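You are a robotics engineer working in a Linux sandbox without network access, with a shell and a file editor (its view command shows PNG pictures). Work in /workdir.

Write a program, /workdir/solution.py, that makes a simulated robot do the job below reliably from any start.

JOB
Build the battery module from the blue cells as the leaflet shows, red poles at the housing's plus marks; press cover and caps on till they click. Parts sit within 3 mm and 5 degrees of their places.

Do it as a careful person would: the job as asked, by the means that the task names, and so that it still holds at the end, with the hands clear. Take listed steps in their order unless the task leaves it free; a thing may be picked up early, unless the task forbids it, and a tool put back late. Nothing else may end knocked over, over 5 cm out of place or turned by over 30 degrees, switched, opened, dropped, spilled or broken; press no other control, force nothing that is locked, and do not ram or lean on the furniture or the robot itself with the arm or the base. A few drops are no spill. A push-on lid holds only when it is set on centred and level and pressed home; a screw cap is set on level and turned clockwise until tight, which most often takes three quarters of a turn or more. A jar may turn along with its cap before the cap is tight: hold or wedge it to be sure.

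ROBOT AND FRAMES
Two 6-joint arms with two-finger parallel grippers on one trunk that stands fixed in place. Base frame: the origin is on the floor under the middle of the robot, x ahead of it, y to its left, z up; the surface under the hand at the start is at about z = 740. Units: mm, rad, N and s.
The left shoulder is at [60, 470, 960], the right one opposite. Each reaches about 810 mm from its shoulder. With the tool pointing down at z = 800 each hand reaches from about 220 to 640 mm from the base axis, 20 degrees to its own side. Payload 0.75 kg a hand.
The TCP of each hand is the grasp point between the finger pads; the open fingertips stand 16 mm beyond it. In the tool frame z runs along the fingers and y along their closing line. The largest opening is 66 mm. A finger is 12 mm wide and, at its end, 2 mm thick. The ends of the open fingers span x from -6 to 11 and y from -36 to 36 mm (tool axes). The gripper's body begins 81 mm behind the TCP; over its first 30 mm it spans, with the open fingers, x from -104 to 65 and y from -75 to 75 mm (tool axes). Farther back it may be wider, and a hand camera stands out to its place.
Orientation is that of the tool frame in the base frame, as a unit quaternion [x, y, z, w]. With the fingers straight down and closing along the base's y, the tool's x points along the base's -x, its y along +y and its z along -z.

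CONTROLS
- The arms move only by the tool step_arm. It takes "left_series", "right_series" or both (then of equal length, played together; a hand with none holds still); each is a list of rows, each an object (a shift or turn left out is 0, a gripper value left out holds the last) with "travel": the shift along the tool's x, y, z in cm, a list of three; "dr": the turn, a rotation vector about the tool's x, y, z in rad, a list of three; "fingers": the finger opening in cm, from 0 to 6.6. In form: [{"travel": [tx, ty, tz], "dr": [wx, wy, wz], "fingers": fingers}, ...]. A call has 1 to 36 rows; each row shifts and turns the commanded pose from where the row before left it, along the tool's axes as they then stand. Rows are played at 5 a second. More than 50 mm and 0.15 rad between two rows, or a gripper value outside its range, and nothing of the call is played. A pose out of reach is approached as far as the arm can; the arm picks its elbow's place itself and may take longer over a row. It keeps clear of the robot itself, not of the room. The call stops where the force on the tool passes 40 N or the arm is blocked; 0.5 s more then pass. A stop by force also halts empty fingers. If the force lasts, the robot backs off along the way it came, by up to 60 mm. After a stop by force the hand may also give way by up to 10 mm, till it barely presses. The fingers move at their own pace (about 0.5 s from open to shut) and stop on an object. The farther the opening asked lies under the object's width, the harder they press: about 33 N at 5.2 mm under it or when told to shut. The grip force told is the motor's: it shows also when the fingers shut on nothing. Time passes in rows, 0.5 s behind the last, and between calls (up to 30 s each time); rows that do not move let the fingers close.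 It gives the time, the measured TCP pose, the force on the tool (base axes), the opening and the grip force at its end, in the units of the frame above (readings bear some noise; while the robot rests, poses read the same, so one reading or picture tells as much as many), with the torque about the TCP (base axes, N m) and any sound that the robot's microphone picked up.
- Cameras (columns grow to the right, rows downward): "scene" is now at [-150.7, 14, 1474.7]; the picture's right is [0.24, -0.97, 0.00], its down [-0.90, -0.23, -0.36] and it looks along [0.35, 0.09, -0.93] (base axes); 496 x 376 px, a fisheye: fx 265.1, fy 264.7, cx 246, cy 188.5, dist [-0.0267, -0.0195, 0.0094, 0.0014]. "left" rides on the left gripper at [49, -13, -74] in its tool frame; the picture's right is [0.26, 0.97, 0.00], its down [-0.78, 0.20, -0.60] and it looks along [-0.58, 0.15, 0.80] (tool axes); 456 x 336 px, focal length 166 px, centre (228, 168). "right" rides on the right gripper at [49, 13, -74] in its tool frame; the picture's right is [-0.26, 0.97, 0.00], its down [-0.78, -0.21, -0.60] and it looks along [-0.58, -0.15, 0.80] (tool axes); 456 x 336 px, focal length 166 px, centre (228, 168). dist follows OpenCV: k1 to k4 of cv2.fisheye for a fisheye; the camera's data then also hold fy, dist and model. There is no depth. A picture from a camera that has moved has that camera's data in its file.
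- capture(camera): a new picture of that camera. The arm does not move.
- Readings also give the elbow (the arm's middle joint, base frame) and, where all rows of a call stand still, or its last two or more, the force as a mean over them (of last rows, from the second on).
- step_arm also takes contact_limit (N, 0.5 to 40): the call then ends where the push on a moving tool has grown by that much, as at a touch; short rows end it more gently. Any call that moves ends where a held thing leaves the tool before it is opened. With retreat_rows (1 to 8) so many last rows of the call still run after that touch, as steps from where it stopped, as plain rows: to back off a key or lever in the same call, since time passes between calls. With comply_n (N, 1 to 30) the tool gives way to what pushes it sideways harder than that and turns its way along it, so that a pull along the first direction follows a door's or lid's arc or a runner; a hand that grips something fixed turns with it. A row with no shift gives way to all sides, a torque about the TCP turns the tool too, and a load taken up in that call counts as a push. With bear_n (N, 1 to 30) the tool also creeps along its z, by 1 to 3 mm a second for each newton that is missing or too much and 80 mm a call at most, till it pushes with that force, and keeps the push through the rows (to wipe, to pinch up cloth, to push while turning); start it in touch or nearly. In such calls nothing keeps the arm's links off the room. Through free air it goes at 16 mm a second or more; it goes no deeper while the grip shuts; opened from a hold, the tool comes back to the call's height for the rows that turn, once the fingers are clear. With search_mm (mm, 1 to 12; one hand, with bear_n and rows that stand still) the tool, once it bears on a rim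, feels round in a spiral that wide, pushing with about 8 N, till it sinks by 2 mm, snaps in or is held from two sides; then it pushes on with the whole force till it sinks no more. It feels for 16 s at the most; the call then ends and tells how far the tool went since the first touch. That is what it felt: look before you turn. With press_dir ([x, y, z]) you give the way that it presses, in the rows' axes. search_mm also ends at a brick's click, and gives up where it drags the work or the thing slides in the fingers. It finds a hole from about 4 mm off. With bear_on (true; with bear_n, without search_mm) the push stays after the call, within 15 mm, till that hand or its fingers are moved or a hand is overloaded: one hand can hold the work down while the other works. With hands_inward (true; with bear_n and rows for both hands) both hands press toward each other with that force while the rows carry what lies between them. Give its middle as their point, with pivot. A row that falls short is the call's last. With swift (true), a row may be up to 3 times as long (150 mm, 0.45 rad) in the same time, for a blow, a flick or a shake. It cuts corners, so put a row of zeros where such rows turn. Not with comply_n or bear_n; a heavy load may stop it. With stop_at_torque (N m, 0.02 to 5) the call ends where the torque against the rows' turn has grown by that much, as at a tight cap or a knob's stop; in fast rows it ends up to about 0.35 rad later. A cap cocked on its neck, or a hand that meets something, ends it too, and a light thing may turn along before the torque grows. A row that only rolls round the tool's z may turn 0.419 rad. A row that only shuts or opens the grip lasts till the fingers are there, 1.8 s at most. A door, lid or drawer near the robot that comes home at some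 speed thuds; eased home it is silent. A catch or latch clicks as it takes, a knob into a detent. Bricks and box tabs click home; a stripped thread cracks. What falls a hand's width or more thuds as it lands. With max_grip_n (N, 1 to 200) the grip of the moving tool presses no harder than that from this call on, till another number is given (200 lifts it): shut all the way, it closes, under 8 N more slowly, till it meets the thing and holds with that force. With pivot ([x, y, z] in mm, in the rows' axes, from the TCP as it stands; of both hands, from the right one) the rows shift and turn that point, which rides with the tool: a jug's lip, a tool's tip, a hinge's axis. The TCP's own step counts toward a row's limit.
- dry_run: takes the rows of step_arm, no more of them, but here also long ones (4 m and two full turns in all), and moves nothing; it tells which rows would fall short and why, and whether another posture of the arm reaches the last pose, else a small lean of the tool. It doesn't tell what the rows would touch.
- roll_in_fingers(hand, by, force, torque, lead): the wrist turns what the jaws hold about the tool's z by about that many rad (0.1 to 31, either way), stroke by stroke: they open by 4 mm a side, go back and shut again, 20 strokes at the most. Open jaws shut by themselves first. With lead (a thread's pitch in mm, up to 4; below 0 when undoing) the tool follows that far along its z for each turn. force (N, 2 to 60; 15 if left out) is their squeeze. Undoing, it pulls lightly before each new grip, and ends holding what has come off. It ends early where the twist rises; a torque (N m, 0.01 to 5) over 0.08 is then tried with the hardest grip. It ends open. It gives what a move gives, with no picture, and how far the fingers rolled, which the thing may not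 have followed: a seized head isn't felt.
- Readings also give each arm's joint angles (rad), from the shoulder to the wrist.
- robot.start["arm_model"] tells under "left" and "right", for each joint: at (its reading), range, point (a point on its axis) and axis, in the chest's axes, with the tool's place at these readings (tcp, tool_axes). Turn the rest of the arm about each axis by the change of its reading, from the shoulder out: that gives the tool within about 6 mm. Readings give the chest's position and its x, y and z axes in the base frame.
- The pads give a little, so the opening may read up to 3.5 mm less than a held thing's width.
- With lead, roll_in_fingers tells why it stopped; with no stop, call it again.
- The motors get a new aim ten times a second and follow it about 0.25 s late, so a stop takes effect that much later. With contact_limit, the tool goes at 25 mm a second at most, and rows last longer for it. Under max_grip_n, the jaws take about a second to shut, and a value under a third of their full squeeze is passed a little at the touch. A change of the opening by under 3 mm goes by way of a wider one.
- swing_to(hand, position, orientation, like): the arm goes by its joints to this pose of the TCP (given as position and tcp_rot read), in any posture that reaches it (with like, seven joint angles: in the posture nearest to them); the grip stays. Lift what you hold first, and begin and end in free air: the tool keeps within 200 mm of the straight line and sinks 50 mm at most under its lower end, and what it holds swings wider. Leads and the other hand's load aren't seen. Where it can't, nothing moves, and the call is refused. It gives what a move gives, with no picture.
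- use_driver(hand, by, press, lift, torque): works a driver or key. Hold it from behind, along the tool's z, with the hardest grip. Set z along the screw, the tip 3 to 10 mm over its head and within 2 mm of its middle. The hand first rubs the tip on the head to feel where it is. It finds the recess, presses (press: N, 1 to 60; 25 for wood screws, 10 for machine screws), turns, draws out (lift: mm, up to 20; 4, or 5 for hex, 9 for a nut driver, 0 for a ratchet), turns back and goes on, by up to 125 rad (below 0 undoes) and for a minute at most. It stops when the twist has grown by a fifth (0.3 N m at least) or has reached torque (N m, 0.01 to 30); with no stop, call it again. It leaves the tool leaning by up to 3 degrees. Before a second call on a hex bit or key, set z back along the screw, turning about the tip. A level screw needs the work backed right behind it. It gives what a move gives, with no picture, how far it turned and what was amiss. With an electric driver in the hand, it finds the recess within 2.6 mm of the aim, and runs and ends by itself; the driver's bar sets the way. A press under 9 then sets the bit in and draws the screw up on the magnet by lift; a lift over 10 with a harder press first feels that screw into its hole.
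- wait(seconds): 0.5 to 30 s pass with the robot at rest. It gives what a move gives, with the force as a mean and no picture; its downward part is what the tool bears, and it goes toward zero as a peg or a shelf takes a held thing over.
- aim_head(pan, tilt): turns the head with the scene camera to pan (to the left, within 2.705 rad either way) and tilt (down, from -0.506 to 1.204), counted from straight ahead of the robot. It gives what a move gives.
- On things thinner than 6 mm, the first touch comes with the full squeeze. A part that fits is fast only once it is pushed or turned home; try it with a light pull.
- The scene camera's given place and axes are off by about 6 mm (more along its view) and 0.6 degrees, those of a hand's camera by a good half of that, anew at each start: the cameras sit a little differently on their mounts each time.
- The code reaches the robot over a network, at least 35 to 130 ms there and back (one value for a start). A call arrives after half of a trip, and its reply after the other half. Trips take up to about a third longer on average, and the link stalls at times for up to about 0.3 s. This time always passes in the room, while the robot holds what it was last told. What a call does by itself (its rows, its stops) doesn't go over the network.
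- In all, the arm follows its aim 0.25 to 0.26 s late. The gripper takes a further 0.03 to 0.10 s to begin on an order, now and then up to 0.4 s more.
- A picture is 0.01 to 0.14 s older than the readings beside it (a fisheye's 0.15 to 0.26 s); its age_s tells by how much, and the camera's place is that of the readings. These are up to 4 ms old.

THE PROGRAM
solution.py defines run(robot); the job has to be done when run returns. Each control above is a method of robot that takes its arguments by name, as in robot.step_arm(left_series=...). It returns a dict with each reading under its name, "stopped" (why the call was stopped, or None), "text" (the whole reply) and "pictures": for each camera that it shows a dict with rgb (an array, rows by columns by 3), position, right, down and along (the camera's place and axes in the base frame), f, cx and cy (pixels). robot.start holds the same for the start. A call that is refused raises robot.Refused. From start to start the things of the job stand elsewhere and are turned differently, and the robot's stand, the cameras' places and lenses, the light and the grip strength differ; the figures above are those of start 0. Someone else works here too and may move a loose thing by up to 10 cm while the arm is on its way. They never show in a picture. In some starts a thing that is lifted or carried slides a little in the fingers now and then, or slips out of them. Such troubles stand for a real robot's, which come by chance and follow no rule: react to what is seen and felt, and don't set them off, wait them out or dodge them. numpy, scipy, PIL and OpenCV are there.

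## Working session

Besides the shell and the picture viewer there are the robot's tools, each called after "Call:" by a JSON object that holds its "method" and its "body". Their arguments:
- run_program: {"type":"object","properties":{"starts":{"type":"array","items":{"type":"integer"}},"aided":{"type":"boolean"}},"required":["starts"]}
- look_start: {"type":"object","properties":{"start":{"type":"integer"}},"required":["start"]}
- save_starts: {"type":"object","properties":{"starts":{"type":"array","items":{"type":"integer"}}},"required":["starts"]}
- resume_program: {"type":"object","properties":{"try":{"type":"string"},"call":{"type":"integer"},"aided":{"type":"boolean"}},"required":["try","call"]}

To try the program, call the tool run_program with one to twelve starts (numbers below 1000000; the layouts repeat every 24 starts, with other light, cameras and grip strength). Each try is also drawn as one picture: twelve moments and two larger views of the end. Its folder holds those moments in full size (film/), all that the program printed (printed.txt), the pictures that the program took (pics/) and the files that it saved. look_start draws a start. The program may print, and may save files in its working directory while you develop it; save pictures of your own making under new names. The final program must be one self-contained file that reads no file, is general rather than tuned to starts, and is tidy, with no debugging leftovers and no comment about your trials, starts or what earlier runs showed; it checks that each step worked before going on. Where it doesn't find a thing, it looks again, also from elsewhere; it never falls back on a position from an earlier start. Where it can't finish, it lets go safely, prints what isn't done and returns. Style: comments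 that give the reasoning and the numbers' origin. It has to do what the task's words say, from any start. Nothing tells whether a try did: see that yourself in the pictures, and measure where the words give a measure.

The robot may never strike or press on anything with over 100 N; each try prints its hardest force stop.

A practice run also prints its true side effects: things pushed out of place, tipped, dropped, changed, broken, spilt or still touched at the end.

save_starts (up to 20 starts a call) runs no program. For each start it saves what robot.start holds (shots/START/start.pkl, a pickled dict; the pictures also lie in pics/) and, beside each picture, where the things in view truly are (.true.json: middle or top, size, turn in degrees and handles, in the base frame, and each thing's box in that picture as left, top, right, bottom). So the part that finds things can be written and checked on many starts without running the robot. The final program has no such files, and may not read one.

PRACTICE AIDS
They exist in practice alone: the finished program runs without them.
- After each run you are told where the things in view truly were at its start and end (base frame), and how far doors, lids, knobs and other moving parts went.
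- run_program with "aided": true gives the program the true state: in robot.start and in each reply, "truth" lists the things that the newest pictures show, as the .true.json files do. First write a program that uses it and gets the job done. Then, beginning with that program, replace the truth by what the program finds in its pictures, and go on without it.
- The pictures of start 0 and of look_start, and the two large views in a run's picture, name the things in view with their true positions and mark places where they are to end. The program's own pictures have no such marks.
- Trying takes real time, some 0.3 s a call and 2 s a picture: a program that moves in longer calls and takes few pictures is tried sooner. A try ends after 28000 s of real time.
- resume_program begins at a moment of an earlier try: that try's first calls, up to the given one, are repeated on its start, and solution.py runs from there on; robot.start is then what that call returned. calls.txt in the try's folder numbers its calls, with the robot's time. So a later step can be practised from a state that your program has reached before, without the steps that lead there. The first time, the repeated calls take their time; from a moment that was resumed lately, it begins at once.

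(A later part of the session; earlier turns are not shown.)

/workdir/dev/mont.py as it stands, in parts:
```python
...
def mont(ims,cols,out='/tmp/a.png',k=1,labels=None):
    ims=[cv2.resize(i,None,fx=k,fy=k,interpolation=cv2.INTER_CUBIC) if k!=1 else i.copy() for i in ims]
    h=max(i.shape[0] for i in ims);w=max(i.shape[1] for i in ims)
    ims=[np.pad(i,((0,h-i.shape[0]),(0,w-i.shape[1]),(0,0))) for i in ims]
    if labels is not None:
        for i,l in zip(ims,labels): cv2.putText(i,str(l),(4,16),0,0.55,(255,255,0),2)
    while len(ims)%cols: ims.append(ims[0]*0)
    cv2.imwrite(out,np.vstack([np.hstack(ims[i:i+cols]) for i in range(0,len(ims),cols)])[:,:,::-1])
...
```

```bash
cd /workdir/runs/013_start72; wc trace.txt; head -120 trace.txt | cut -c1-210
```

```text
  616 13971 72146 trace.txt
    call t5 l n16  gap66.1 F[7 0 4]  ["left joints allow a turn about the tool's z of:[2.967, -2.967]"]
      miss [1.  0.2 1.3] q [-11.4   2.6  -6.    9.    1.8  -5.8] way [ 1. -1.  1.  0.  1.  1.] fr [1. 1. 1. 1. 1. 1.]
    call t10 r n19  gap66.1 F[ 6 -1  4]  ["right joints allow a turn about the tool's z of:[2.967, -2.967]"]
      miss [-0.5 -2.3  1.3] q [-2.6 -0.4 -4.  -9.  -0.2 -4.2] way [-1. -1.  1. -1.  1. -1.] fr [1. 1. 1. 1. 1. 1.]
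    call t14 l n18  gap66.1 F[-5  8 -2]  ["left joints allow a turn about the tool's z of:[3.665, -2.443]"]
      miss [ 0.7  0.5 -2.2] q [ 2.8  4.4  0.6 -2.2 -1.2  1.9] way [-1.  1. -1.  1. -1. -1.] fr [1.1 1.  1.1 1.  0.9 1.1]
    call t19 l n20  gap66.1 F[-6 10 -2]  ["left joints allow a turn about the tool's z of:[1.745, -4.189]"]
      miss [-1.1  0.4 -1.6] q [-3.4 -1.4  7.9  4.3 -4.8 -6.1] way [-1.  1. -1.  1.  1.  1.] fr [1.2 1.  1.1 1.1 0.8 1.1]
    call t22 l n9  gap66.1 F[ 9 -4  0]  ["left joints allow a turn about the tool's z of:[1.745, -4.189]"]
      miss [ 1.1  4.2 -2.6] q [ 9.5  2.1  5.5 -0.8 -1.7  2.1] way [ 1. -1.  1. -1. -1. -1.] fr [1.1 1.  1.2 0.9 1.1 1.2]
    call t25 l n10  gap66.1 F[-6  5 -1]  ["left joints allow a turn about the tool's z of:[2.618, -3.316]"]
      miss [-0.8 -1.4  0.4] q [-3.4  0.1 -1.3  2.3 -0.1 -1.7] way [-1.  1. -1.  1. -1. -1.] fr [1.  1.  1.1 0.8 1.  1.3]
    call t28 l n9  gap66.1 F[-12   5  -3]  ["left joints allow a turn about the tool's z of:[3.142, -2.793]"]
      miss [0.4 3.3 0.5] q [ 5.8 -6.4  9.9 -1.3 -5.3  1.9] way [ 1.  1. -1.  1.  1. -1.] fr [1.  1.  1.1 0.7 1.  1.3]
    call t33 l n22  gap66.1 F[17 -4  4]  ["left joints allow a turn about the tool's z of:[5.061, -0.873]"]
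      miss [-0.9 -0.9 -0.9] q [-0.9 -3.4  9.  -3.1 -5.5  6.6] way [ 1. -1.  1. -1.  1. -1.] fr [0.9 1.1 1.3 0.8 1.3 1.3]
    call t38 l n20  gap66.1 F[16 -2  4]  ["left joints allow a turn about the tool's z of:[2.967, -2.967]"]
      miss [-0.3  0.2  0.2] q [-0.4 -0.3 -0.2  2.   1.9  3.6] way [ 1. -1.  1.  1.  1.  1.] fr [0.9 1.1 1.1 0.6 1.6 1.4]
    call t40 l n9  gap66.1 F[ 8 -1  1]  ["left joints allow a turn about the tool's z of:[3.491, -2.443]"]
      miss [ 2.2 -1.2  0.3] q [-3.   4.9 -7.3  0.3 -1.3 -3.4] way [-1. -1.  1. -1. -1. -1.] fr [0.9 1.1 1.1 0.5 1.5 1.3]
    call t46 l n27  gap66.1 F[ 6 -5  1]  ["left joints allow a turn about the tool's z of:[1.396, -4.538]"]
      miss [-0.8 -1.9  0.5] q [-6.6  3.3 -5.  -0.7  5.1 -0.8] way [-1. -1.  1.  1. -1.  1.] fr [0.9 1.1 1.2 0.5 1.4 1.3]
    call t53 l n29  gap66.1 F[ 0 -1 -5]  ["left joints allow a turn about the tool's z of:[2.967, -2.967]"]
      miss [-0.5 -0.1 -0.2] q [ 0.6  2.6 -1.  -0.   4.8 -4.8] way [ 1. -1. -1. -1.  1. -1.] fr [0.8 1.2 1.3 0.6 1.7 1.3]
    call t57 r n18  gap66.1 F[-6 -9 -2]  ["right joints allow a turn about the tool's z of:[2.443, -3.665]"]
      miss [ 0.7  0.6 -1. ] q [-2.8  4.4 -3.4  6.2 -0.2 -2.9] way [ 1.  1. -1. -1. -1.  1.] fr [1.  1.  1.1 0.5 1.  0.9]
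    call t62 r n20  gap66.1 F[-5 -7 -1]  ["right joints allow a turn about the tool's z of:[4.189, -1.745]"]
      miss [-0.8  1.1  1. ] q [ 3.4  2.6 -7.1 -1.3  7.2  1.1] way [ 1.  1. -1. -1.  1. -1.] fr [1.  0.9 1.  0.8 1.  1. ]
    call t65 r n9  gap66.1 F[ 8  3 -1]  ["right joints allow a turn about the tool's z of:[4.189, -1.745]"]
      miss [1.1 0.4 0.2] q [  1.5   6.1 -10.5  -4.2   7.3   2.9] way [-1. -1.  1.  1. -1.  1.] fr [1.  0.9 0.9 0.8 0.6 1. ]
    call t68 r n10  gap66.1 F[-11  -8  -2]  ["right joints allow a turn about the tool's z of:[3.316, -2.618]"]
      miss [-2.3  0.3 -0.4] q [ 3.4 -4.9  8.7 -2.3 -2.1 -0.3] way [ 1.  1. -1. -1. -1.  1.] fr [1.  1.  1.1 1.  1.  0.9]
    call t70 r n9  gap66.1 F[-15  -7  -6]  ["right joints allow a turn about the tool's z of:[2.793, -3.142]"]
      miss [ 1.  -2.3 -2.9] q [ -5.8  -2.4  13.9   4.3 -12.3  -1.9] way [-1.  1. -1. -1.  1.  1.] fr [0.9 1.  1.2 0.9 0.9 0.9]
    call t75 r n22  gap66.1 F[18  4  4]  ["right joints allow a turn about the tool's z of:[0.873, -5.061]"]
      miss [-0.7  0.9  1.2] q [ 0.9 -3.4  2.   3.1 -0.5 -0.6] way [-1. -1.  1.  1.  1.  1.] fr [0.9 1.1 1.4 1.1 1.5 1. ]
    call t80 r n20  gap66.1 F[16  1  3]  ["right joints allow a turn about the tool's z of:[2.967, -2.967]"]
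      miss [-0.1  0.2  0.1] q [ 0.4 -3.3  4.8  0.  -5.1  3.4] way [-1. -1.  1. -1.  1. -1.] fr [0.9 1.  1.4 0.9 1.6 1. ]
    call t83 r n9  gap66.1 F[9 0 1]  ["right joints allow a turn about the tool's z of:[2.443, -3.491]"]
      miss [2.4 0.3 0.6] q [  1.    6.9 -10.3  -2.3   2.7   1.4] way [ 1. -1.  1.  1. -1.  1.] fr [0.9 1.  1.3 0.9 1.8 1.1]
    call t89 r n27  gap66.1 F[5 6 1]  ["right joints allow a turn about the tool's z of:[4.538, -1.396]"]
      miss [-0.6  1.   1.2] q [ 1.6 -2.7 -2.   3.7  1.1 -2.2] way [ 1. -1.  1. -1. -1. -1.] fr [0.9 1.1 1.4 1.1 2.  1. ]
SURVEY [] [440. 101. 790.] cpu 21
LEG cell [349. 492. 795.] left 0.2 False False [[0.0, 1.0, 0.0], [-0.21, 0.0, -0.98]]
    call t114 r n29  gap66.1 F[ 0  0 -6]  ["right joints allow a turn about the tool's z of:[2.967, -2.967]"]
      miss [-0.2 -0.3  1.3] q [ 1.5 -1.6 -3.4 -2.9  1.8  5.1] way [-1. -1. -1.  1.  1.  1.] fr [0.8 1.  1.5 1.3 2.  1. ]
    call t118 l n12  gap66.1 F[0 1 4]  ["left joints allow a turn about the tool's z of:[4.189, -1.92]"]
      miss [-0.   0.5  0. ] q [ 0.2 -1.8  1.7  2.3 -3.1 -4.9] way [-1.  1.  1. -1. -1. -1.] fr [0.8 1.2 1.3 0.6 1.4 1.2]
    look#1 cell held=False ok=True pres 1.04 agree 0.83 d [-3.3 -0.1  1.4] [-0.1  1.4  1.1] cam [-0.6  0.1  0.3] [ 0.1 -0.   0.1]
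    call t120 l n7  gap66.1 F[1 0 4]  ["left joints allow a turn about the tool's z of:[4.014, -1.92]"]
      miss [-1.2 -0.5 -0.2] q [-0.4 -3.1  5.8 -2.1 -3.6  6.2] way [ 1.  1.  1. -1. -1.  1.] fr [0.8 1.2 1.3 0.7 1.3 1.1]
    call t121 l n2  gap57.7 F[-4 -2  3]  ['left_mean force:[-0.57, -1.55, 4.79]', 'right_mean force:[-0.49, 0.4, -2.62]', "left joints allow a turn about the tool's z of:[4.014, -1.92]"]
    call t123 l n7  gap57.7 F[ 0  0 -9]  ["left joints allow a turn about the tool's z of:[4.189, -1.92]"]
      miss [-0.6  0.3 -0.8] q [ 1.4  1.2  2.1  0.  -1.7  0. ] way [ 0.4 -1.  -1.   1.   1.  -1. ] fr [0.8 1.2 1.2 0.6 1.1 1. ]
    look#2 cell held=True ok=True pres 1.27 agree 0.76 d [-0.4  0.3 -0.6] [ 0.   0.4 -0.1] cam [ 0.  -0.2  0.1] [0. 0. 0.]
    call t131 l n33  gap57.7 F[0 0 1]  ["left joints allow a turn about the tool's z of:[2.094, -3.84]"]
      miss [ 0.3 -0.6 -1. ] q [ 2.5  5.5 -6.4 -7.2  3.3  7.7] way [-0.9  1.   1.   0.2 -1.  -1. ] fr [0.8 1.3 1.2 0.6 1.2 1. ]
    look#3 cell held=True ok=True pres 0.84 agree 0.73 d [-0.2 -1.   0.4] [-0.6  0.2  0. ] cam [-0.1  0.2  0.4] [ 0.  0. -0.]
    call t132 l n3  gap57.7 F[ 13 -12  -2]  ["left joints allow a turn about the tool's z of:[2.094, -3.84]"]
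      miss [ 0.   0.5 -0.5] q [ 1.8 -0.   1.6 -2.5 -0.7 -0.8] way [-1. -1.  1.  1. -1. -1.] fr [0.8 1.2 1.3 0.7 1.3 1.1]
    call t134 l n8  gap57.7 F[2 1 1]  ["left joints allow a turn about the tool's z of:[2.094, -3.84]"]
      miss [ 0.5 -1.3  0.7] q [-1.5  2.7 -7.2  0.3  3.3 -4.3] way [-1.  1.  1.  1. -1. -1.] fr [0.8 1.2 1.3 0.8 1.3 1.1]
    call t136 l n2  gap57.7 F[ 11 -11  -5]  ["left joints allow a turn about the tool's z of:[2.094, -3.84]"]
      miss [-0.5  0.2  0.1] q [-0.5 -2.3  3.8  0.3 -1.7  0.7] way [ 1.  -1.   1.  -0.2 -1.   1. ] fr [0.8 1.2 1.4 0.8 1.5 1.1]
    look#4 cell held=True ok=True pres 1.01 agree 0.75 d [-0.7  0.4 -0. ] [ 0.3  0.4 -0.2] cam [ 0.4  0.4 -0.4] [-0. -0.  0.]
    call t137 l n2  gap57.7 F[-11   9  -3]  ["left joints allow a turn about the tool's z of:[2.094, -3.84]"]
      miss [1.2 0.1 0.9] q [ 0.1  1.7 -5.7  4.3  3.3 -1.1] way [ 1.   0.9 -0.9 -1.  -0.9  0.7] fr [0.8 1.1 1.3 0.8 1.4 1. ]
    call t138 l n2  gap57.7 F[ 12 -10  -5]  ["left joints allow a turn about the tool's z of:[2.094, -3.84]"]
      miss [-0.1 -0.6 -0.2] q [ 0.1  1.7 -2.7 -2.7  1.3  0.9] way [-0.1 -1.   1.  -1.  -1.   0.7] fr [0.8 1.1 1.3 1.  1.5 1.1]
    call t139 l n2  gap57.7 F[ 11 -11  -5]  ["left joints allow a turn about the tool's z of:[2.094, -3.84]"]
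      miss [-0.8  0.1 -0.2] q [ 0.1 -0.3  1.3 -2.7  1.3  0.9] way [-0.1 -1.   1.   1.  -0.9 -0.6] fr [0.8 1.1 1.3 0.9 1.6 1. ]
    call t140 l n2  gap57.7 F[ 3 -3 -3]  ["left joints allow a turn about the tool's z of:[2.094, -3.84]"]
      miss [ 0.5 -0.1 -0.3] q [ 0.1 -0.3  1.3  1.3 -3.7  0.9] way [-0.1  0.2 -0.9  1.  -0.9 -0.6] fr [0.8 1.1 1.3 1.  1.7 1.1]
    call t142 l n8  gap57.7 F[0 0 2]  ["left joints allow a turn about the tool's z of:[2.094, -3.84]"]
      miss [-0.5  1.2 -0.2] q [-0.  -3.1  6.7  3.1 -2.7  0.2] way [ 0.  1.  1. -0. -1. -1.] fr [0.8 1.1 1.3 0.9 1.5 1.1]
   down 33 [-0.3  1.4 32.8]
    call t144 l n6  gap57.7 F[1 0 2]  ["left joints allow a turn about the tool's z of:[2.094, -3.84]"]
      miss [0.4 1.3 1.6] q [ 1.8 -5.8  4.7  1.8 -1.   1.1] way [ 0.1  1.   1.   0.1 -1.  -1. ] fr [0.8 1.1 1.3 0.9 1.5 1.1]
   down -1 [0.6 1.3 0.6]
    call t145 l n2  gap66.1 F[-6  6  1]  ['left_mean force:[-4.75, 4.48, 1.65]', 'right_mean force:[0.58, 0.02, -0.52]', "left joints allow a turn about the tool's z of:[2.094, -3.84]"]
    call t147 l n7  gap66.1 F[ 3 -1 -5]  ["left joints allow a turn about the tool's z of:[2.094, -3.84]"]
      miss [-0.5 -0.9  1. ] q [-1.8 -1.5 -1.  -0.8  0.8  1.5] way [-0.2 -1.  -1.  -1.   1.   1. ] fr [0.8 1.1 1.3 0.9 1.5 1.1]
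    look#5 cell held=False ok=True pres 1.07 agree 0.68 d [ 0.5 -1.9 -0.5] [-1.5  0.3 -1.2] cam [ 0.1  0.  -0.5] [-0.1 -0.  -0.1]
   RESULT cell [-0.6 -1.7  0.6] [-1.4  0.2 -1.2]
LEG cell [405. 366. 795.] left 0.0 False False [[0.0, 1.0, 0.0], [0.0, 0.0, -1.0]]
    call t154 l n23  gap66.1 F[1 1 4]  ["left joints allow a turn about the tool's z of:[3.665, -2.269]"]
      miss [-0.7  1.6  0.7] q [ 4.2 -5.7  5.4 -1.2 -1.9 -2.2] way [ 1.   1.   1.  -0.8 -1.  -1. ] fr [0.8 1.1 1.3 0.9 1.4 1. ]
    look#6 cell held=False ok=True pres 1.33 agree 0.86 d [-2.  -0.4  0. ] [-0.2  1.4  1. ] cam [ 0.  -0.4  0.6] [-0. -0.  0.]
    call t156 l n7  gap66.1 F[ 1 -1  4]  ["left joints allow a turn about the tool's z of:[3.665, -2.269]"]
      miss [ 0.5 -0.4  0.5] q [-2.6 -2.1  1.   4.9 -3.9 -2.2] way [ 1.  1.  1. -1. -1.  1.] fr [0.8 1.2 1.2 0.9 1.3 1. ]
    call t158 l n2  gap57.7 F[ 1 -1  5]  ['left_mean force:[-0.27, -0.26, 4.55]', 'right_mean force:[0.49, 0.08, -0.29]', "left joints allow a turn about the tool's z of:[3.665, -2.269]"]
    call t160 l n7  gap57.7 F[ 1  0 -9]  ["left joints allow a turn about the tool's z of:[3.665, -2.269]"]
      miss [-0.  -0.2  0.1] q [-0.1  2.7 -4.3 -1.   6.6  3.2] way [ 0. -1. -1.  1.  1. -1.] fr [0.8 1.2 1.2 1.1 1.1 1. ]
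    look#7 cell held=True ok=True pres 1.52 agree 0.75 d [1.7 0.4 0. ] [ 0.1 -0.7  0.5] cam [-0.1 -0.3  0.2] [ 0. -0.  0.]
    call t166 l n24  gap57.7 F[0 0 1]  ["left joints allow a turn about the tool's z of:[2.094, -3.84]"]
      miss [1.1 0.2 1.4] q [ 0.6  2.7 -9.3  2.7  6.6  2.8] way [-0.9  0.6  1.   1.  -1.   0.6] fr [0.8 1.2 1.1 1.2 0.8 1.1]
    look#8 cell held=True ok=True pres 1.59 agree 0.78 d [-0.4 -0.4  0. ] [-0.3  0.2 -0.3] cam [-0.2  0.5 -0.5] [ 0.1 -0.   0. ]
    call t167 l n3  gap57.7 F[ 15 -12  -2]  ["left joints allow a turn about the tool's z of:[2.094, -3.84]"]
      miss [ 0.3 -0.3 -1.7] q [ 0.6  6.  -4.9 -1.6  3.2  2. ] way [-0.4 -1.   1.  -1.  -1.  -1. ] fr [0.8 1.2 1.3 1.  1.1 1.1]
    call t170 l n8  gap57.7 F[ 0 -1  1]  ["left joints allow a turn about the tool's z of:[2.094, -3.84]"]
      miss [-0.1 -0.2 -3.5] q [ 0.2 10.9 -7.6 -1.8  6.   0.3] way [-0.2  1.   1.   1.  -1.  -1. ] fr [0.8 1.3 1.3 0.9 1.3 1.1]
    call t170 l n2  gap57.7 F[10 -8 -7]  ["left joints allow a turn about the tool's z of:[2.094, -3.84]"]
      miss [-0.1  0.3 -0.7] q [ 0.2 -1.1  4.4  0.2 -4.   0.3] way [-0.2 -1.   1.   1.  -1.  -0.2] fr [0.8 1.2 1.4 1.  1.6 1.1]
    look#9 cell held=True ok=True pres 1.58 agree 0.81 d [-0.1 -0.2  0.4] [-0.1 -0.1 -0.1] cam [ 0.3 -0.2  0.5] [0. 0. 0.]
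    call t172 l n2  gap57.7 F[ 3 -2 -4]  ["left joints allow a turn about the tool's z of:[2.094, -3.84]"]
      miss [ 0.6 -0.1 -0.9] q [ 1.  -0.2  3.5 -1.2 -7.3  1.5] way [-0.7  0.1 -1.   0.8  1.  -1. ] fr [0.8 1.1 1.4 1.  1.4 1.1]
    call t173 l n2  gap57.7 F[ 0  1 -5]  ["left joints allow a turn about the tool's z of:[2.094, -3.84]"]
      miss [-0.   0.4  0.6] q [ 1.  -0.2 -1.5 -1.2  3.7 -7.5] way [-0.7  0.1 -1.   0.8  1.  -1. ] fr [0.8 1.1 1.4 1.1 1.8 1.1]
    call t174 l n2  gap57.7 F[ 7 -7 -3]  ["left joints allow a turn about the tool's z of:[2.094, -3.84]"]
      miss [-0.4  0.8 -2.9] q [  1.   -0.2  10.5  -1.2 -10.3   3.5] way [-0.7  0.1  1.   0.8 -1.   1. ] fr [0.8 1.1 1.4 1.1 1.6 1. ]
    call t175 l n2  gap57.7 F[-4  4 -6]  ["left joints allow a turn about the tool's z of:[2.094, -3.84]"]
      miss [-0.4  0.8 -0.9] q [ 1.  -0.2  3.5 -1.2 -0.3  1.5] way [-0.7  0.1 -1.   0.8  1.  -1. ] fr [0.8 1.1 1.3 1.2 1.1 0.9]
    call t177 l n8  gap57.7 F[0 1 1]  ["left joints allow a turn about the tool's z of:[2.094, -3.84]"]
      miss [0.1 0.2 2.1] q [ 1.  -1.1 -5.4 -1.3  8.5  1.9] way [-0.6  1.   1.   0.9 -1.  -1. ] fr [0.9 1.1 1.3 1.2 1.1 1. ]
   down 33 [-0.1  0.3 35.1]
    call t179 l n6  gap57.7 F[0 0 1]  ["left joints allow a turn about the tool's z of:[2.094, -3.84]"]
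      miss [0.6 0.1 2.3] q [ 0.8 -1.1 -6.3  0.4  8.4  2.7] way [-0.5  1.   1.   1.  -1.  -1. ] fr [0.9 1.1 1.3 1.2 1.1 1. ]
   down -1 [0.6 0.2 1.3]
    call t180 l n2  gap66.1 F[-1  0  3]  ['left_mean force:[-0.35, 0.53, 1.74]', 'right_mean force:[0.16, -0.36, -0.34]', "left joints allow a turn about the tool's z of:[2.094, -3.84]"]
    call t182 l n7  gap66.1 F[ 1 -1 -5]  ["left joints allow a turn about the tool's z of:[2.094, -3.84]"]
```

```bash
cd /workdir/runs/013_start72; sed -E 's/"?\[?"?(left|right) joints allow[^"]*"\]?//; s/\[.left_mean.*//' trace.txt | grep -v "^      miss" | grep -v "^    call" | cut -c1-170 | tail -n +42
```

```text
    look#24 cell held=True ok=True pres 0.95 agree 0.76 d [ 0.3 -0.   0.2] [-0.1 -0.1 -0.1] cam [ 0.5 -0.3  0.1] [ 0.1  0.  -0. ]
   down 33 [-0.9  0.3 33.3]
   down -1 [0.7 1.  0.3]
    look#25 cell held=False ok=True pres 0.86 agree 0.81 d [-0.9  0.8  0.3] [0.  0.2 0.3] cam [0.1 0.2 0.2] [-0. -0. -0.]
   RESULT cell [-0.2  0.   0.6] [0.2 0.3 0.5]
LEG cell [400. 270. 793.] left 5.5 True False [[0.0, 1.0, 0.0], [0.37, 0.0, -0.93]]
    look#26 cell held=False ok=True pres 1.64 agree 0.80 d [ 0.3 -0.   0.5] [-0.3 -0.2  0.5] cam [-0.1 -0.4 -0. ] [0.  0.  0.1]
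    look#27 cell held=True ok=True pres 1.74 agree 0.76 d [ 0.7 -0.3 -0.3] [-0.2 -0.4 -0.2] cam [0.2 0.2 0.2] [-0.  0.  0.]
    look#28 cell held=True ok=True pres 1.54 agree 0.85 d [-0.  -0.1  0. ] [-0. -0. -0.] cam [-0.3  0.5 -0.6] [ 0.1 -0.  -0.1]
    look#29 cell held=False ok=True pres 1.69 agree 0.81 d [-0.5 -0.6 -1.5] [-0.2  0.1  0. ] cam [ 0.2  0.4 -0.2] [0. 0. 0.]
LEG cell [304.  97. 790.] left 2.0 False False [[-0.0, -1.0, 0.0], [-0.37, 0.0, -0.93]]
    look#30 cell held=False ok=True pres 1.56 agree 0.85 d [0.6 1.2 0.6] [ 0.6  0.1 -0.7] cam [-0.5 -0.8  0.5] [-0.3 -0.   0.1]
    look#31 cell held=True ok=True pres 1.67 agree 0.81 d [-1.5 -0.5 -0.5] [-0.3  0.5  0.2] cam [-0.4  0.1 -0.1] [-0.   0.1 -0. ]
    look#32 cell held=True ok=True pres 1.43 agree 0.84 d [ 0.7  0.1 -0.1] [ 0.1 -0.6  0.1] cam [ 0.8 -0.2 -0.2] [ 0.1  0.1 -0.1]
    look#33 cell held=True ok=True pres 1.25 agree 0.75 d [1.5 0.1 0.2] [-0.  -1.1 -0.1] cam [-0.4  0.5  0. ] [-0.  -0.1 -0. ]
   down 33 [-0.4  1.5 33.2]
   down -1 [-0.5  0.3  0.4]
    look#34 cell held=False ok=True pres 0.95 agree 0.68 d [-5.1  0.6  1. ] [ 0.3  3.1 -0.4] cam [-0.1 -0.3 -0.1] [0. 0. 0.]
   RESULT cell [-4.7  1.3  1.1] [ 0.5  3.1 -0.4]
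LEG carrier [ 480. -287.  761.] right 3.3 False False [[-0.0, -1.0, 0.0], [-0.5, 0.0, -0.87]]
    look#35 carrier held=False ok=True pres 0.67 agree 0.44 d [ 0.9 -0.8 -0.2] [ 0.1 -0.  -0.2] cam [-0.4  0.3  0.2] [ 0.1 -0.  -0.1]
    look#36 carrier held=True ok=True pres 0.70 agree 0.49 d [-0.7 -0.1 -0.9] [1.3 0.1 0.3] cam [0.  0.1 0.1] [-0.  0.  0.]
    look#37 carrier held=True ok=True pres 0.53 agree 0.52 d [-0.   0.  -0.1] [-0.1 -0.2 -0. ] cam [ 1.   0.6 -0.2] [-0.  -0.   0.1]
    look#38 carrier held=True ok=True pres 0.53 agree 0.48 d [ 0.  -0.  -0.1] [-0.1 -0.3  0. ] cam [-0.2  0.3 -0.4] [ 0. -0. -0.]
   down -2 [0.4 0.6 1.2]
    look#39 carrier held=False ok=True pres 0.64 agree 0.88 d [ 0.7 -0.4 -0.4] [-0.3 -0.2 -0. ] cam [-0.4  0.1  0.1] [-0. -0. -0.]
   RESULT carrier [0.  0.5 0.8] [ 0.1  0.2 -0.2]
LEG copper strap [297.  21. 745.] left 1.7 False False [[0.0, 1.0, 0.0], [0.0, 0.0, -1.0]]
    look#40 copper strap held=False ok=True pres 0.97 agree 0.70 d [-0.6 -0.3  0.7] [0.2 0.3 0.7] cam [0.3 0.3 0.7] [-0.1 -0.1  0.1]
    look#41 copper strap held=True ok=True pres 0.91 agree 0.65 d [ 0.3  0.4 -1.6] [ 0.  -2.7 -0.4] cam [-0.2 -0.3 -0.2] [ 0.  0. -0.]
    look#42 copper strap held=True ok=True pres 0.74 agree 0.77 d [-0.  -0.2  1.3] [-0.3  3.2 -0.8] cam [0.2 0.2 0.1] [ 0.1 -0.  -0. ]
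    look#43 copper strap held=True ok=True pres 0.73 agree 0.79 d [ 0.  -0.1 -0.4] [0.1 1.2 0.7] cam [-0.3  0.3  0.5] [-0. -0. -0.]
   down -2 [ 0.9 -0.4 -0.1]
    look#44 copper strap held=False ok=True pres 0.64 agree 0.86 d [-0.8  0.  -1.3] [0.  0.4 0.7] cam [-0.2  0.2 -0.3] [-0.   0.1  0. ]
   RESULT copper strap [-0.5  0.9 -1. ] [-0.   0.5  0.8]
LEG copper strap [300.  60. 745.] left 0.9 False False [[-0.0, -1.0, 0.0], [0.21, -0.0, -0.98]]
    look#45 copper strap held=False ok=True pres 0.95 agree 0.85 d [-0.3  1.2 -0.1] [ 0.1 -0.1  0.6] cam [ 0.6  0.3 -0.5] [-0.   0.   0.1]
    look#46 copper strap held=True ok=True pres 0.96 agree 0.65 d [-0.6 -0.2 -0. ] [-0.2  0.4 -0.6] cam [-0.6 -0.   0.2] [-0.  -0.  -0.1]
    look#47 copper strap held=True ok=True pres 0.80 agree 0.78 d [0.1 0.4 0.7] [ 0.1 -3.4  0.5] cam [ 0.4 -0.5  0.6] [ 0.1  0.  -0. ]
    look#48 copper strap held=True ok=True pres 0.80 agree 0.67 d [ 0.  -0.   0.2] [-0.1 -0.3  0.1] cam [ 0.   0.2 -0.4] [-0.  0. -0.]
   down -2 [ 1.9 -1.2  0.6]
    look#49 copper strap held=False ok=True pres 0.70 agree 0.85 d [-0.9 -0.4  0.2] [-0.2  0.3 -0.4] cam [ 0.2 -0.2 -0.4] [ 0. -0. -0.]
   RESULT copper strap [0.6 1.5 1.1] [ 0.2  0.2 -0.3]
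LEG copper strap [325. 234. 745.] left 0.9 False False [[0.0, 1.0, 0.0], [0.21, 0.0, -0.98]]
    look#50 copper strap held=False ok=True pres 0.93 agree 0.82 d [-0.7  0.   0.3] [-0.1  0.   0.1] cam [-0.7 -0.3  0.4] [-0.1  0.1 -0. ]
    look#51 copper strap held=True ok=True pres 0.79 agree 0.63 d [ 0.5  0.2 -0.4] [0.1 1.1 0.1] cam [-0.3 -0.1 -0. ] [0. 0. 0.]
    look#52 copper strap held=True ok=True pres 0.93 agree 0.49 d [ 0.   0.2 -0.1] [ 0.1 -0.6  0. ] cam [1.  0.  0.2] [ 0.2 -0.2 -0. ]
    look#53 copper strap held=True ok=True pres 0.83 agree 0.72 d [ 0.3 -0.2 -0.3] [-0.1 -0.7 -0.5] cam [-0.4  0.2  0.3] [-0.  -0.1 -0. ]
   down -2 [-0.3 -0.3 -1.9]
    look#54 copper strap held=False ok=True pres 0.63 agree 0.85 d [ 0.6  0.3 -0.1] [ 0.4 -0.5  0.2] cam [ 0.2 -0.1 -0.2] [-0.   0.1  0. ]
   RESULT copper strap [ 0.7  0.4 -1.9] [ 0.3 -0.4 -0.1]
LEG copper strap [ 426. -341.  745.] right 2.9 False False [[-0.0, -1.0, 0.0], [-0.71, 0.0, -0.71]]
    look#55 copper strap held=False ok=True pres 0.87 agree 0.82 d [1.2 0.9 2.1] [ 0.3 -0.6 -0.9] cam [ 0.8 -2.2  1.2] [-0.1  0.2  0. ]
    look#56 copper strap held=True ok=True pres 0.74 agree 0.79 d [-1.2  0.2 -0.3] [ 0.   2.  -0.2] cam [ 0.2 -0.1 -0. ] [-0.  -0.1  0. ]
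    look#57 copper strap held=True ok=True pres 0.87 agree 0.77 d [-0.6  0.1 -0.5] [-0.3 -0.2  0.2] cam [-0.2  0.6 -0.6] [ 0.4 -0.3  0.2]
    look#58 copper strap held=True ok=True pres 0.73 agree 0.84 d [-0.5  0.  -0.1] [-0.3  1.5  0.2] cam [-0.   0.5 -0. ] [-0.   0.   0.1]
   down -2 [-0.5  1.   0.2]
    look#59 copper strap held=False ok=True pres 0.75 agree 0.85 d [ 1.8 -0.2 -1. ] [ 0.7 -0.  -0.1] cam [0.2 0.7 0.1] [-0.1 -0.  -0.1]
   RESULT copper strap [ 0.4 -0.6  0.1] [ 0.8  0.2 -0.3]
LEG copper strap [ 457. -101.  745.] right 1.6 False False [[0.0, 1.0, 0.0], [-0.5, 0.0, -0.87]]
    look#60 copper strap held=False ok=True pres 0.92 agree 0.79 d [ 0.8 -0.1  1. ] [-0.2  0.   0.3] cam [-0.5 -0.5  0.5] [-0.1  0.2 -0.3]
    look#61 copper strap held=True ok=True pres 0.93 agree 0.77 d [-1.3 -0.1 -0.2] [-0.3  0.3 -1. ] cam [ 0.6  0.2 -0.3] [ 0. -0.  0.]
    look#62 copper strap held=True ok=True pres 0.68 agree 0.88 d [-0.1  0.3  0.6] [ 0.3 -1.1 -0.1] cam [-0.1 -0.   0.3] [0.  0.1 0. ]
    look#63 copper strap held=True ok=True pres 0.71 agree 0.94 d [-0.   0.   0.2] [-0.1 -0.9  0.8] cam [0.  0.1 0.8] [-0. -0.  0.]
   down -2 [-0.3  1.1  0.1]
    look#64 copper strap held=False ok=True pres 0.69 agree 0.96 d [ 0.5 -0.3  0.2] [ 0.6 -0.1 -1.5] cam [ 0.3  0.  -1. ] [ 0.2 -0.   0. ]
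   RESULT copper strap [-1.  -0.   1.2] [ 0.8  0.5 -1.4]
LEG silver strap [352. -29. 745.] left 2.5 False False [[0.0, 1.0, 0.0], [0.0, 0.0, -1.0]]
    look#65 silver strap held=False ok=True pres 0.97 agree 0.97 d [-0.2 -0.3 -0.7] [ 0.1  0.7 -0. ] cam [ 0.4  0.4 -0.4] [-0.1  0.   0.1]
    look#66 silver strap held=True ok=True pres 0.96 agree 0.85 d [-0.  -0.2  1.7] [0.1 1.3 0.4] cam [-0.3 -0.4 -0. ] [-0.1  0.  -0. ]
    look#67 silver strap held=True ok=True pres 0.31 agree 0.81 d [-0.1 -0.1 -0. ] [ 0.6  0.9 -0.1] cam [ 0.2  0.6 -0.1] [-0.  -0.1 -0.1]
    look#68 silver strap held=True ok=True pres 0.21 agree 0.73 d [-0.1 -0.2  0.5] [ 0.  -0.4  0.4] cam [ 0.1 -0.2 -0.3] [ 0. -0. -0.]
   down -2 [0.6 1.  2.1]
    look#69 silver strap held=False ok=False pres 0.02 agree 0.71 d [ 0.3 -0.5 -0.9] [ 0.3  2.3 -0.1] cam [ 0.3  0.4 -0.1] [-0.1  0.  -0. ]
   RESULT silver strap [-0.4  0.6  1.6] [ 0.7  2.3 -0.5]
LEG silver strap [585.  56. 745.] left 4.6 False False [[-0.0, -1.0, 0.0], [0.62, -0.0, -0.79]]
    look#70 silver strap held=False ok=True pres 0.97 agree 1.00 d [-0.2 -0.1  1. ] [0.  0.2 0. ] cam [-0.8 -0.2  0.7] [0.  0.2 0.1]
    look#71 silver strap held=True ok=True pres 0.96 agree 0.88 d [ 0.3 -0.   0.2] [-0.5 -0.   0.2] cam [-0.2 -0.1 -0.4] [ 0.1 -0.1 -0. ]
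    look#72 silver strap held=True ok=True pres 0.29 agree 0.88 d [-0.   0.1  0. ] [-0.2  0.  -0.1] cam [-0.1  0.   0.4] [-0.1  0.1 -0. ]
    look#73 silver strap held=True ok=False pres 0.16 agree 0.87 d [ 0.1 -0.  -0.1] [-0.3  0.5 -0.1] cam [ 0.   0.  -0.3] [ 0.  0. -0.]
SETBACK the silver strap is not in the hand
    look#74 silver strap held=False ok=False pres 0.00 agree 0.45 d [-0.1  0.1 -0.4] [-0.2 -0.1  0.4] cam [ 0.3 -0.2 -0.3] [ 0.1 -0.   0. ]
LEG silver strap [423.  10. 867.] left 0.5 False False [[-0.0, -1.0, 0.0], [0.21, -0.0, -0.98]]
    look#75 silver strap held=False ok=False pres 0.04 agree 0.45 d [ 0.1  0.5 -0.4] [ 0.1  0.4 -1. ] cam [ 0.1  0.6 -0.2] [ 0.1 -0.1 -0. ]
SETBACK the silver strap is not where it was
```

```bash
cd /workdir/runs/013_start76; sed -E 's/"?\[?"?(left|right) joints allow[^"]*"\]?//; s/\[.left_mean.*//' trace.txt | tail -n +43 | head -24 | cut -c1-200; ls | head -5; head -c 1500 calls.txt
```

```text
SURVEY [] [436.   0. 789.] cpu 25
LEG cell [409. 456. 790.] left 1.7 False False [[-0.0, -1.0, 0.0], [0.21, -0.0, -0.98]]
    call t119 r n28  gap66.0 F[ 0  1 -5]  
      miss [-0.4 -0.8 -0.9] q [-7.7 -1.3  3.8  2.6 -4.1 -6.4] way [-1. -1. -1.  1.  1.  1.] fr [0.9 0.9 0.9 0.9 0.9 1.2]
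    call t122 l n14  gap66.0 F[-8  1  1]  
      miss [-0.4  1.1 -1.2] q [ 2.2  1.7  2.6  1.5 -2.8  0.5] way [-1.  1. -1.  1. -1.  1.] fr [1.1 1.2 1.3 1.3 1.4 1.4]
    look#1 cell held=False ok=True pres 1.31 agree 0.75 d [ 2.8 -0.6  1.4] [-0.3 -0.8 -0.3] cam [-1.2  0.4  1.3] [0.  0.1 0. ]
    call t125 l n7  gap66.0 F[1 0 3]  
      miss [ 0.9 -0.7 -1.4] q [-2.   7.2 -5.4  0.4  1.4  0.3] way [-1.  1.  1.  1. -1. -1.] fr [1.1 1.2 1.3 1.2 1.3 1.4]
    call t126 l n2  gap66.0 F[ 7 -2 -4]  
      miss [ 0.1  0.8 -1.2] q [ 1.   5.2 -2.4  2.4  1.4  0.3] way [ 1.  -1.   1.  -0.3 -0.9 -0.2] fr [1.1 1.1 1.4 1.2 1.3 1.4]
    call t127 l n2  gap66.0 F[ 7  0 -4]  
      miss [ 0.2  0.1 -0.2] q [ 3.  -1.8  2.6 -4.6 -5.6  0.3] way [-0.7 -1.   1.  -1.  -0.9 -0.2] fr [1.  1.1 1.4 1.3 1.4 1.4]
    call t128 l n2  gap57.6 F[7 0 0]  
    call t130 l n7  gap57.6 F[ 0 -1 -8]  
      miss [-1.3 -0.3  1.4] q [-1.3 -6.3  4.   0.1  1.7  5.9] way [ 0.9 -1.  -1.  -1.   1.   1. ] fr [1.1 1.1 1.4 1.  1.1 1.4]
    look#2 cell held=True ok=True pres 1.31 agree 0.79 d [ 0.9  0.6 -1.1] [ 0.5 -0.5 -0.9] cam [ 0.1  0.3 -0.2] [-0.1  0.1 -0. ]
    call t133 l n26  gap0.0 F[10 -3 -1] stopped in row 8 (left hand): the held thing left the tool; the commanded pose is now the measured one , 'stopped in row 8 (left hand):the held thing left the t
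      miss [ -3.5 333.4   8.6] q [ 550.2 -396.7  592.6  249.9   78.7 2479.3] way [-1.  1.  1. -1. -1.  1.] fr [1.1 1.  1.4 1.  1.  1.3]
SETBACK the left arm was stopped: stopped in row 8 (left hand): the held thing left the tool; the commanded pose is now the measured one
    call t134 l n2  gap65.6 F[ 5 -2 -2]  
    call t136 l n7  gap65.6 F[ 0 -1 -5]  
      miss [-2.3  2.   0.7] q [ 3.8 -6.4  6.6  0.7  3.5  4.8] way [ 0.8 -1.  -1.  -0.5  1.   1. ] fr [1.1 1.  1.4 1.  1.  1.3]
    look#3 cell held=False ok=False pres -1.66 agree 0.00 d [ 0.3  0.  -0.2] [-0.  -0.2 -0. ] cam [ 0.2 -0.5 -0.3] [-0.2 -0.  -0.1]
calls.txt
film
film.png
look001.jpg
look002.jpg
1 1.3 s aim_head
2 5.6 s step_arm
3 9.9 s step_arm
4 10.1 s capture
5 14.8 s step_arm
6 14.9 s capture
7 19.6 s step_arm
8 19.8 s capture
9 22.3 s step_arm
10 22.4 s capture
11 25.1 s step_arm
12 25.3 s capture
13 27.8 s step_arm
14 27.9 s capture
15 33.1 s step_arm
16 33.2 s capture
17 38.0 s step_arm
18 38.1 s capture
19 40.6 s step_arm
20 40.7 s capture
21 46.9 s step_arm
22 47.0 s capture
23 53.6 s step_arm
24 57.9 s step_arm
25 58.0 s capture
26 62.7 s step_arm
27 62.9 s capture
28 65.4 s step_arm
29 65.5 s capture
30 68.3 s step_arm
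31 68.4 s capture
32 70.9 s step_arm
33 71.0 s capture
34 76.2 s step_arm
35 76.3 s capture
36 81.1 s step_arm
37 81.2 s capture
38 83.7 s step_arm
39 83.8 s capture
40 90.0 s step_arm
41 90.1 s capture
42 118.9 s step_arm
43 122.4 s step_arm
44 122.5 s capture
45 124.8 s step_arm
46 125.8 s step_arm
47 126.9 s step_arm
48 128.1 s step_arm
49 130.2 s step_arm
50 130.3 s capture
51 132.8 s step_arm
52 134.2 s step_arm
53 136.3 s step_arm
54 136.4 s capture
55 139.8 s step_arm
56 139.9 s capture
57 145.2 s step_arm
58 145.3 s capture
59 147.6 s step_arm
60 148.8 s step_arm
61 150.8 s step_arm
62 151.0 s capture
63 154.3 s step_arm
64 154.5 s capture
65 156.0 s step_arm
66 157.2 s step_arm
67 158.3 s step_arm
68 159.5 s step_arm
69 161.8 s step_arm
70 162.8 s step_arm
71 163.9 s step_arm
72 164.0 s capture
73 165.3 s step_arm
74 166.4 s step_arm
75 167.4 s step_arm
76 168.5 s step_arm
77 170.7 s step_arm
78 172.6 s step_arm
79 173.8 s step_arm
```

```bash
cd /workdir; python3 -c "
import sys;sys.path.insert(0,'dev')
from mont import *
import cv2
ims=[cv2.imread(f'runs/013_start72/look{n:03d}.jpg')[150:600,200:760,::-1] for n in (34,39,43,44,68,69)]
mont(ims,3,'/tmp/m.png',1)"; cat dev/mont.py
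```

```text
import sys,cv2,pickle,numpy as np
def mont(ims,cols,out='/tmp/a.png',k=1,labels=None):
    ims=[cv2.resize(i,None,fx=k,fy=k,interpolation=cv2.INTER_CUBIC) if k!=1 else i.copy() for i in ims]
    h=max(i.shape[0] for i in ims);w=max(i.shape[1] for i in ims)
    ims=[np.pad(i,((0,h-i.shape[0]),(0,w-i.shape[1]),(0,0))) for i in ims]
    if labels is not None:
        for i,l in zip(ims,labels): cv2.putText(i,str(l),(4,16),0,0.55,(255,255,0),2)
    while len(ims)%cols: ims.append(ims[0]*0)
    cv2.imwrite(out,np.vstack([np.hstack(ims[i:i+cols]) for i in range(0,len(ims),cols)])[:,:,::-1])
if __name__=='__main__':
    L=pickle.load(open(sys.argv[1]+'/log.pkl','rb'))
    idx=eval(sys.argv[2]);cols=int(sys.argv[3]);k=float(sys.argv[4])
    mont([np.ascontiguousarray(L[i]['pic']['rgb']) for i in idx],cols,sys.argv[5] if len(sys.argv)>5 else '/tmp/a.png',k,list(idx))
    print(len(L))
```

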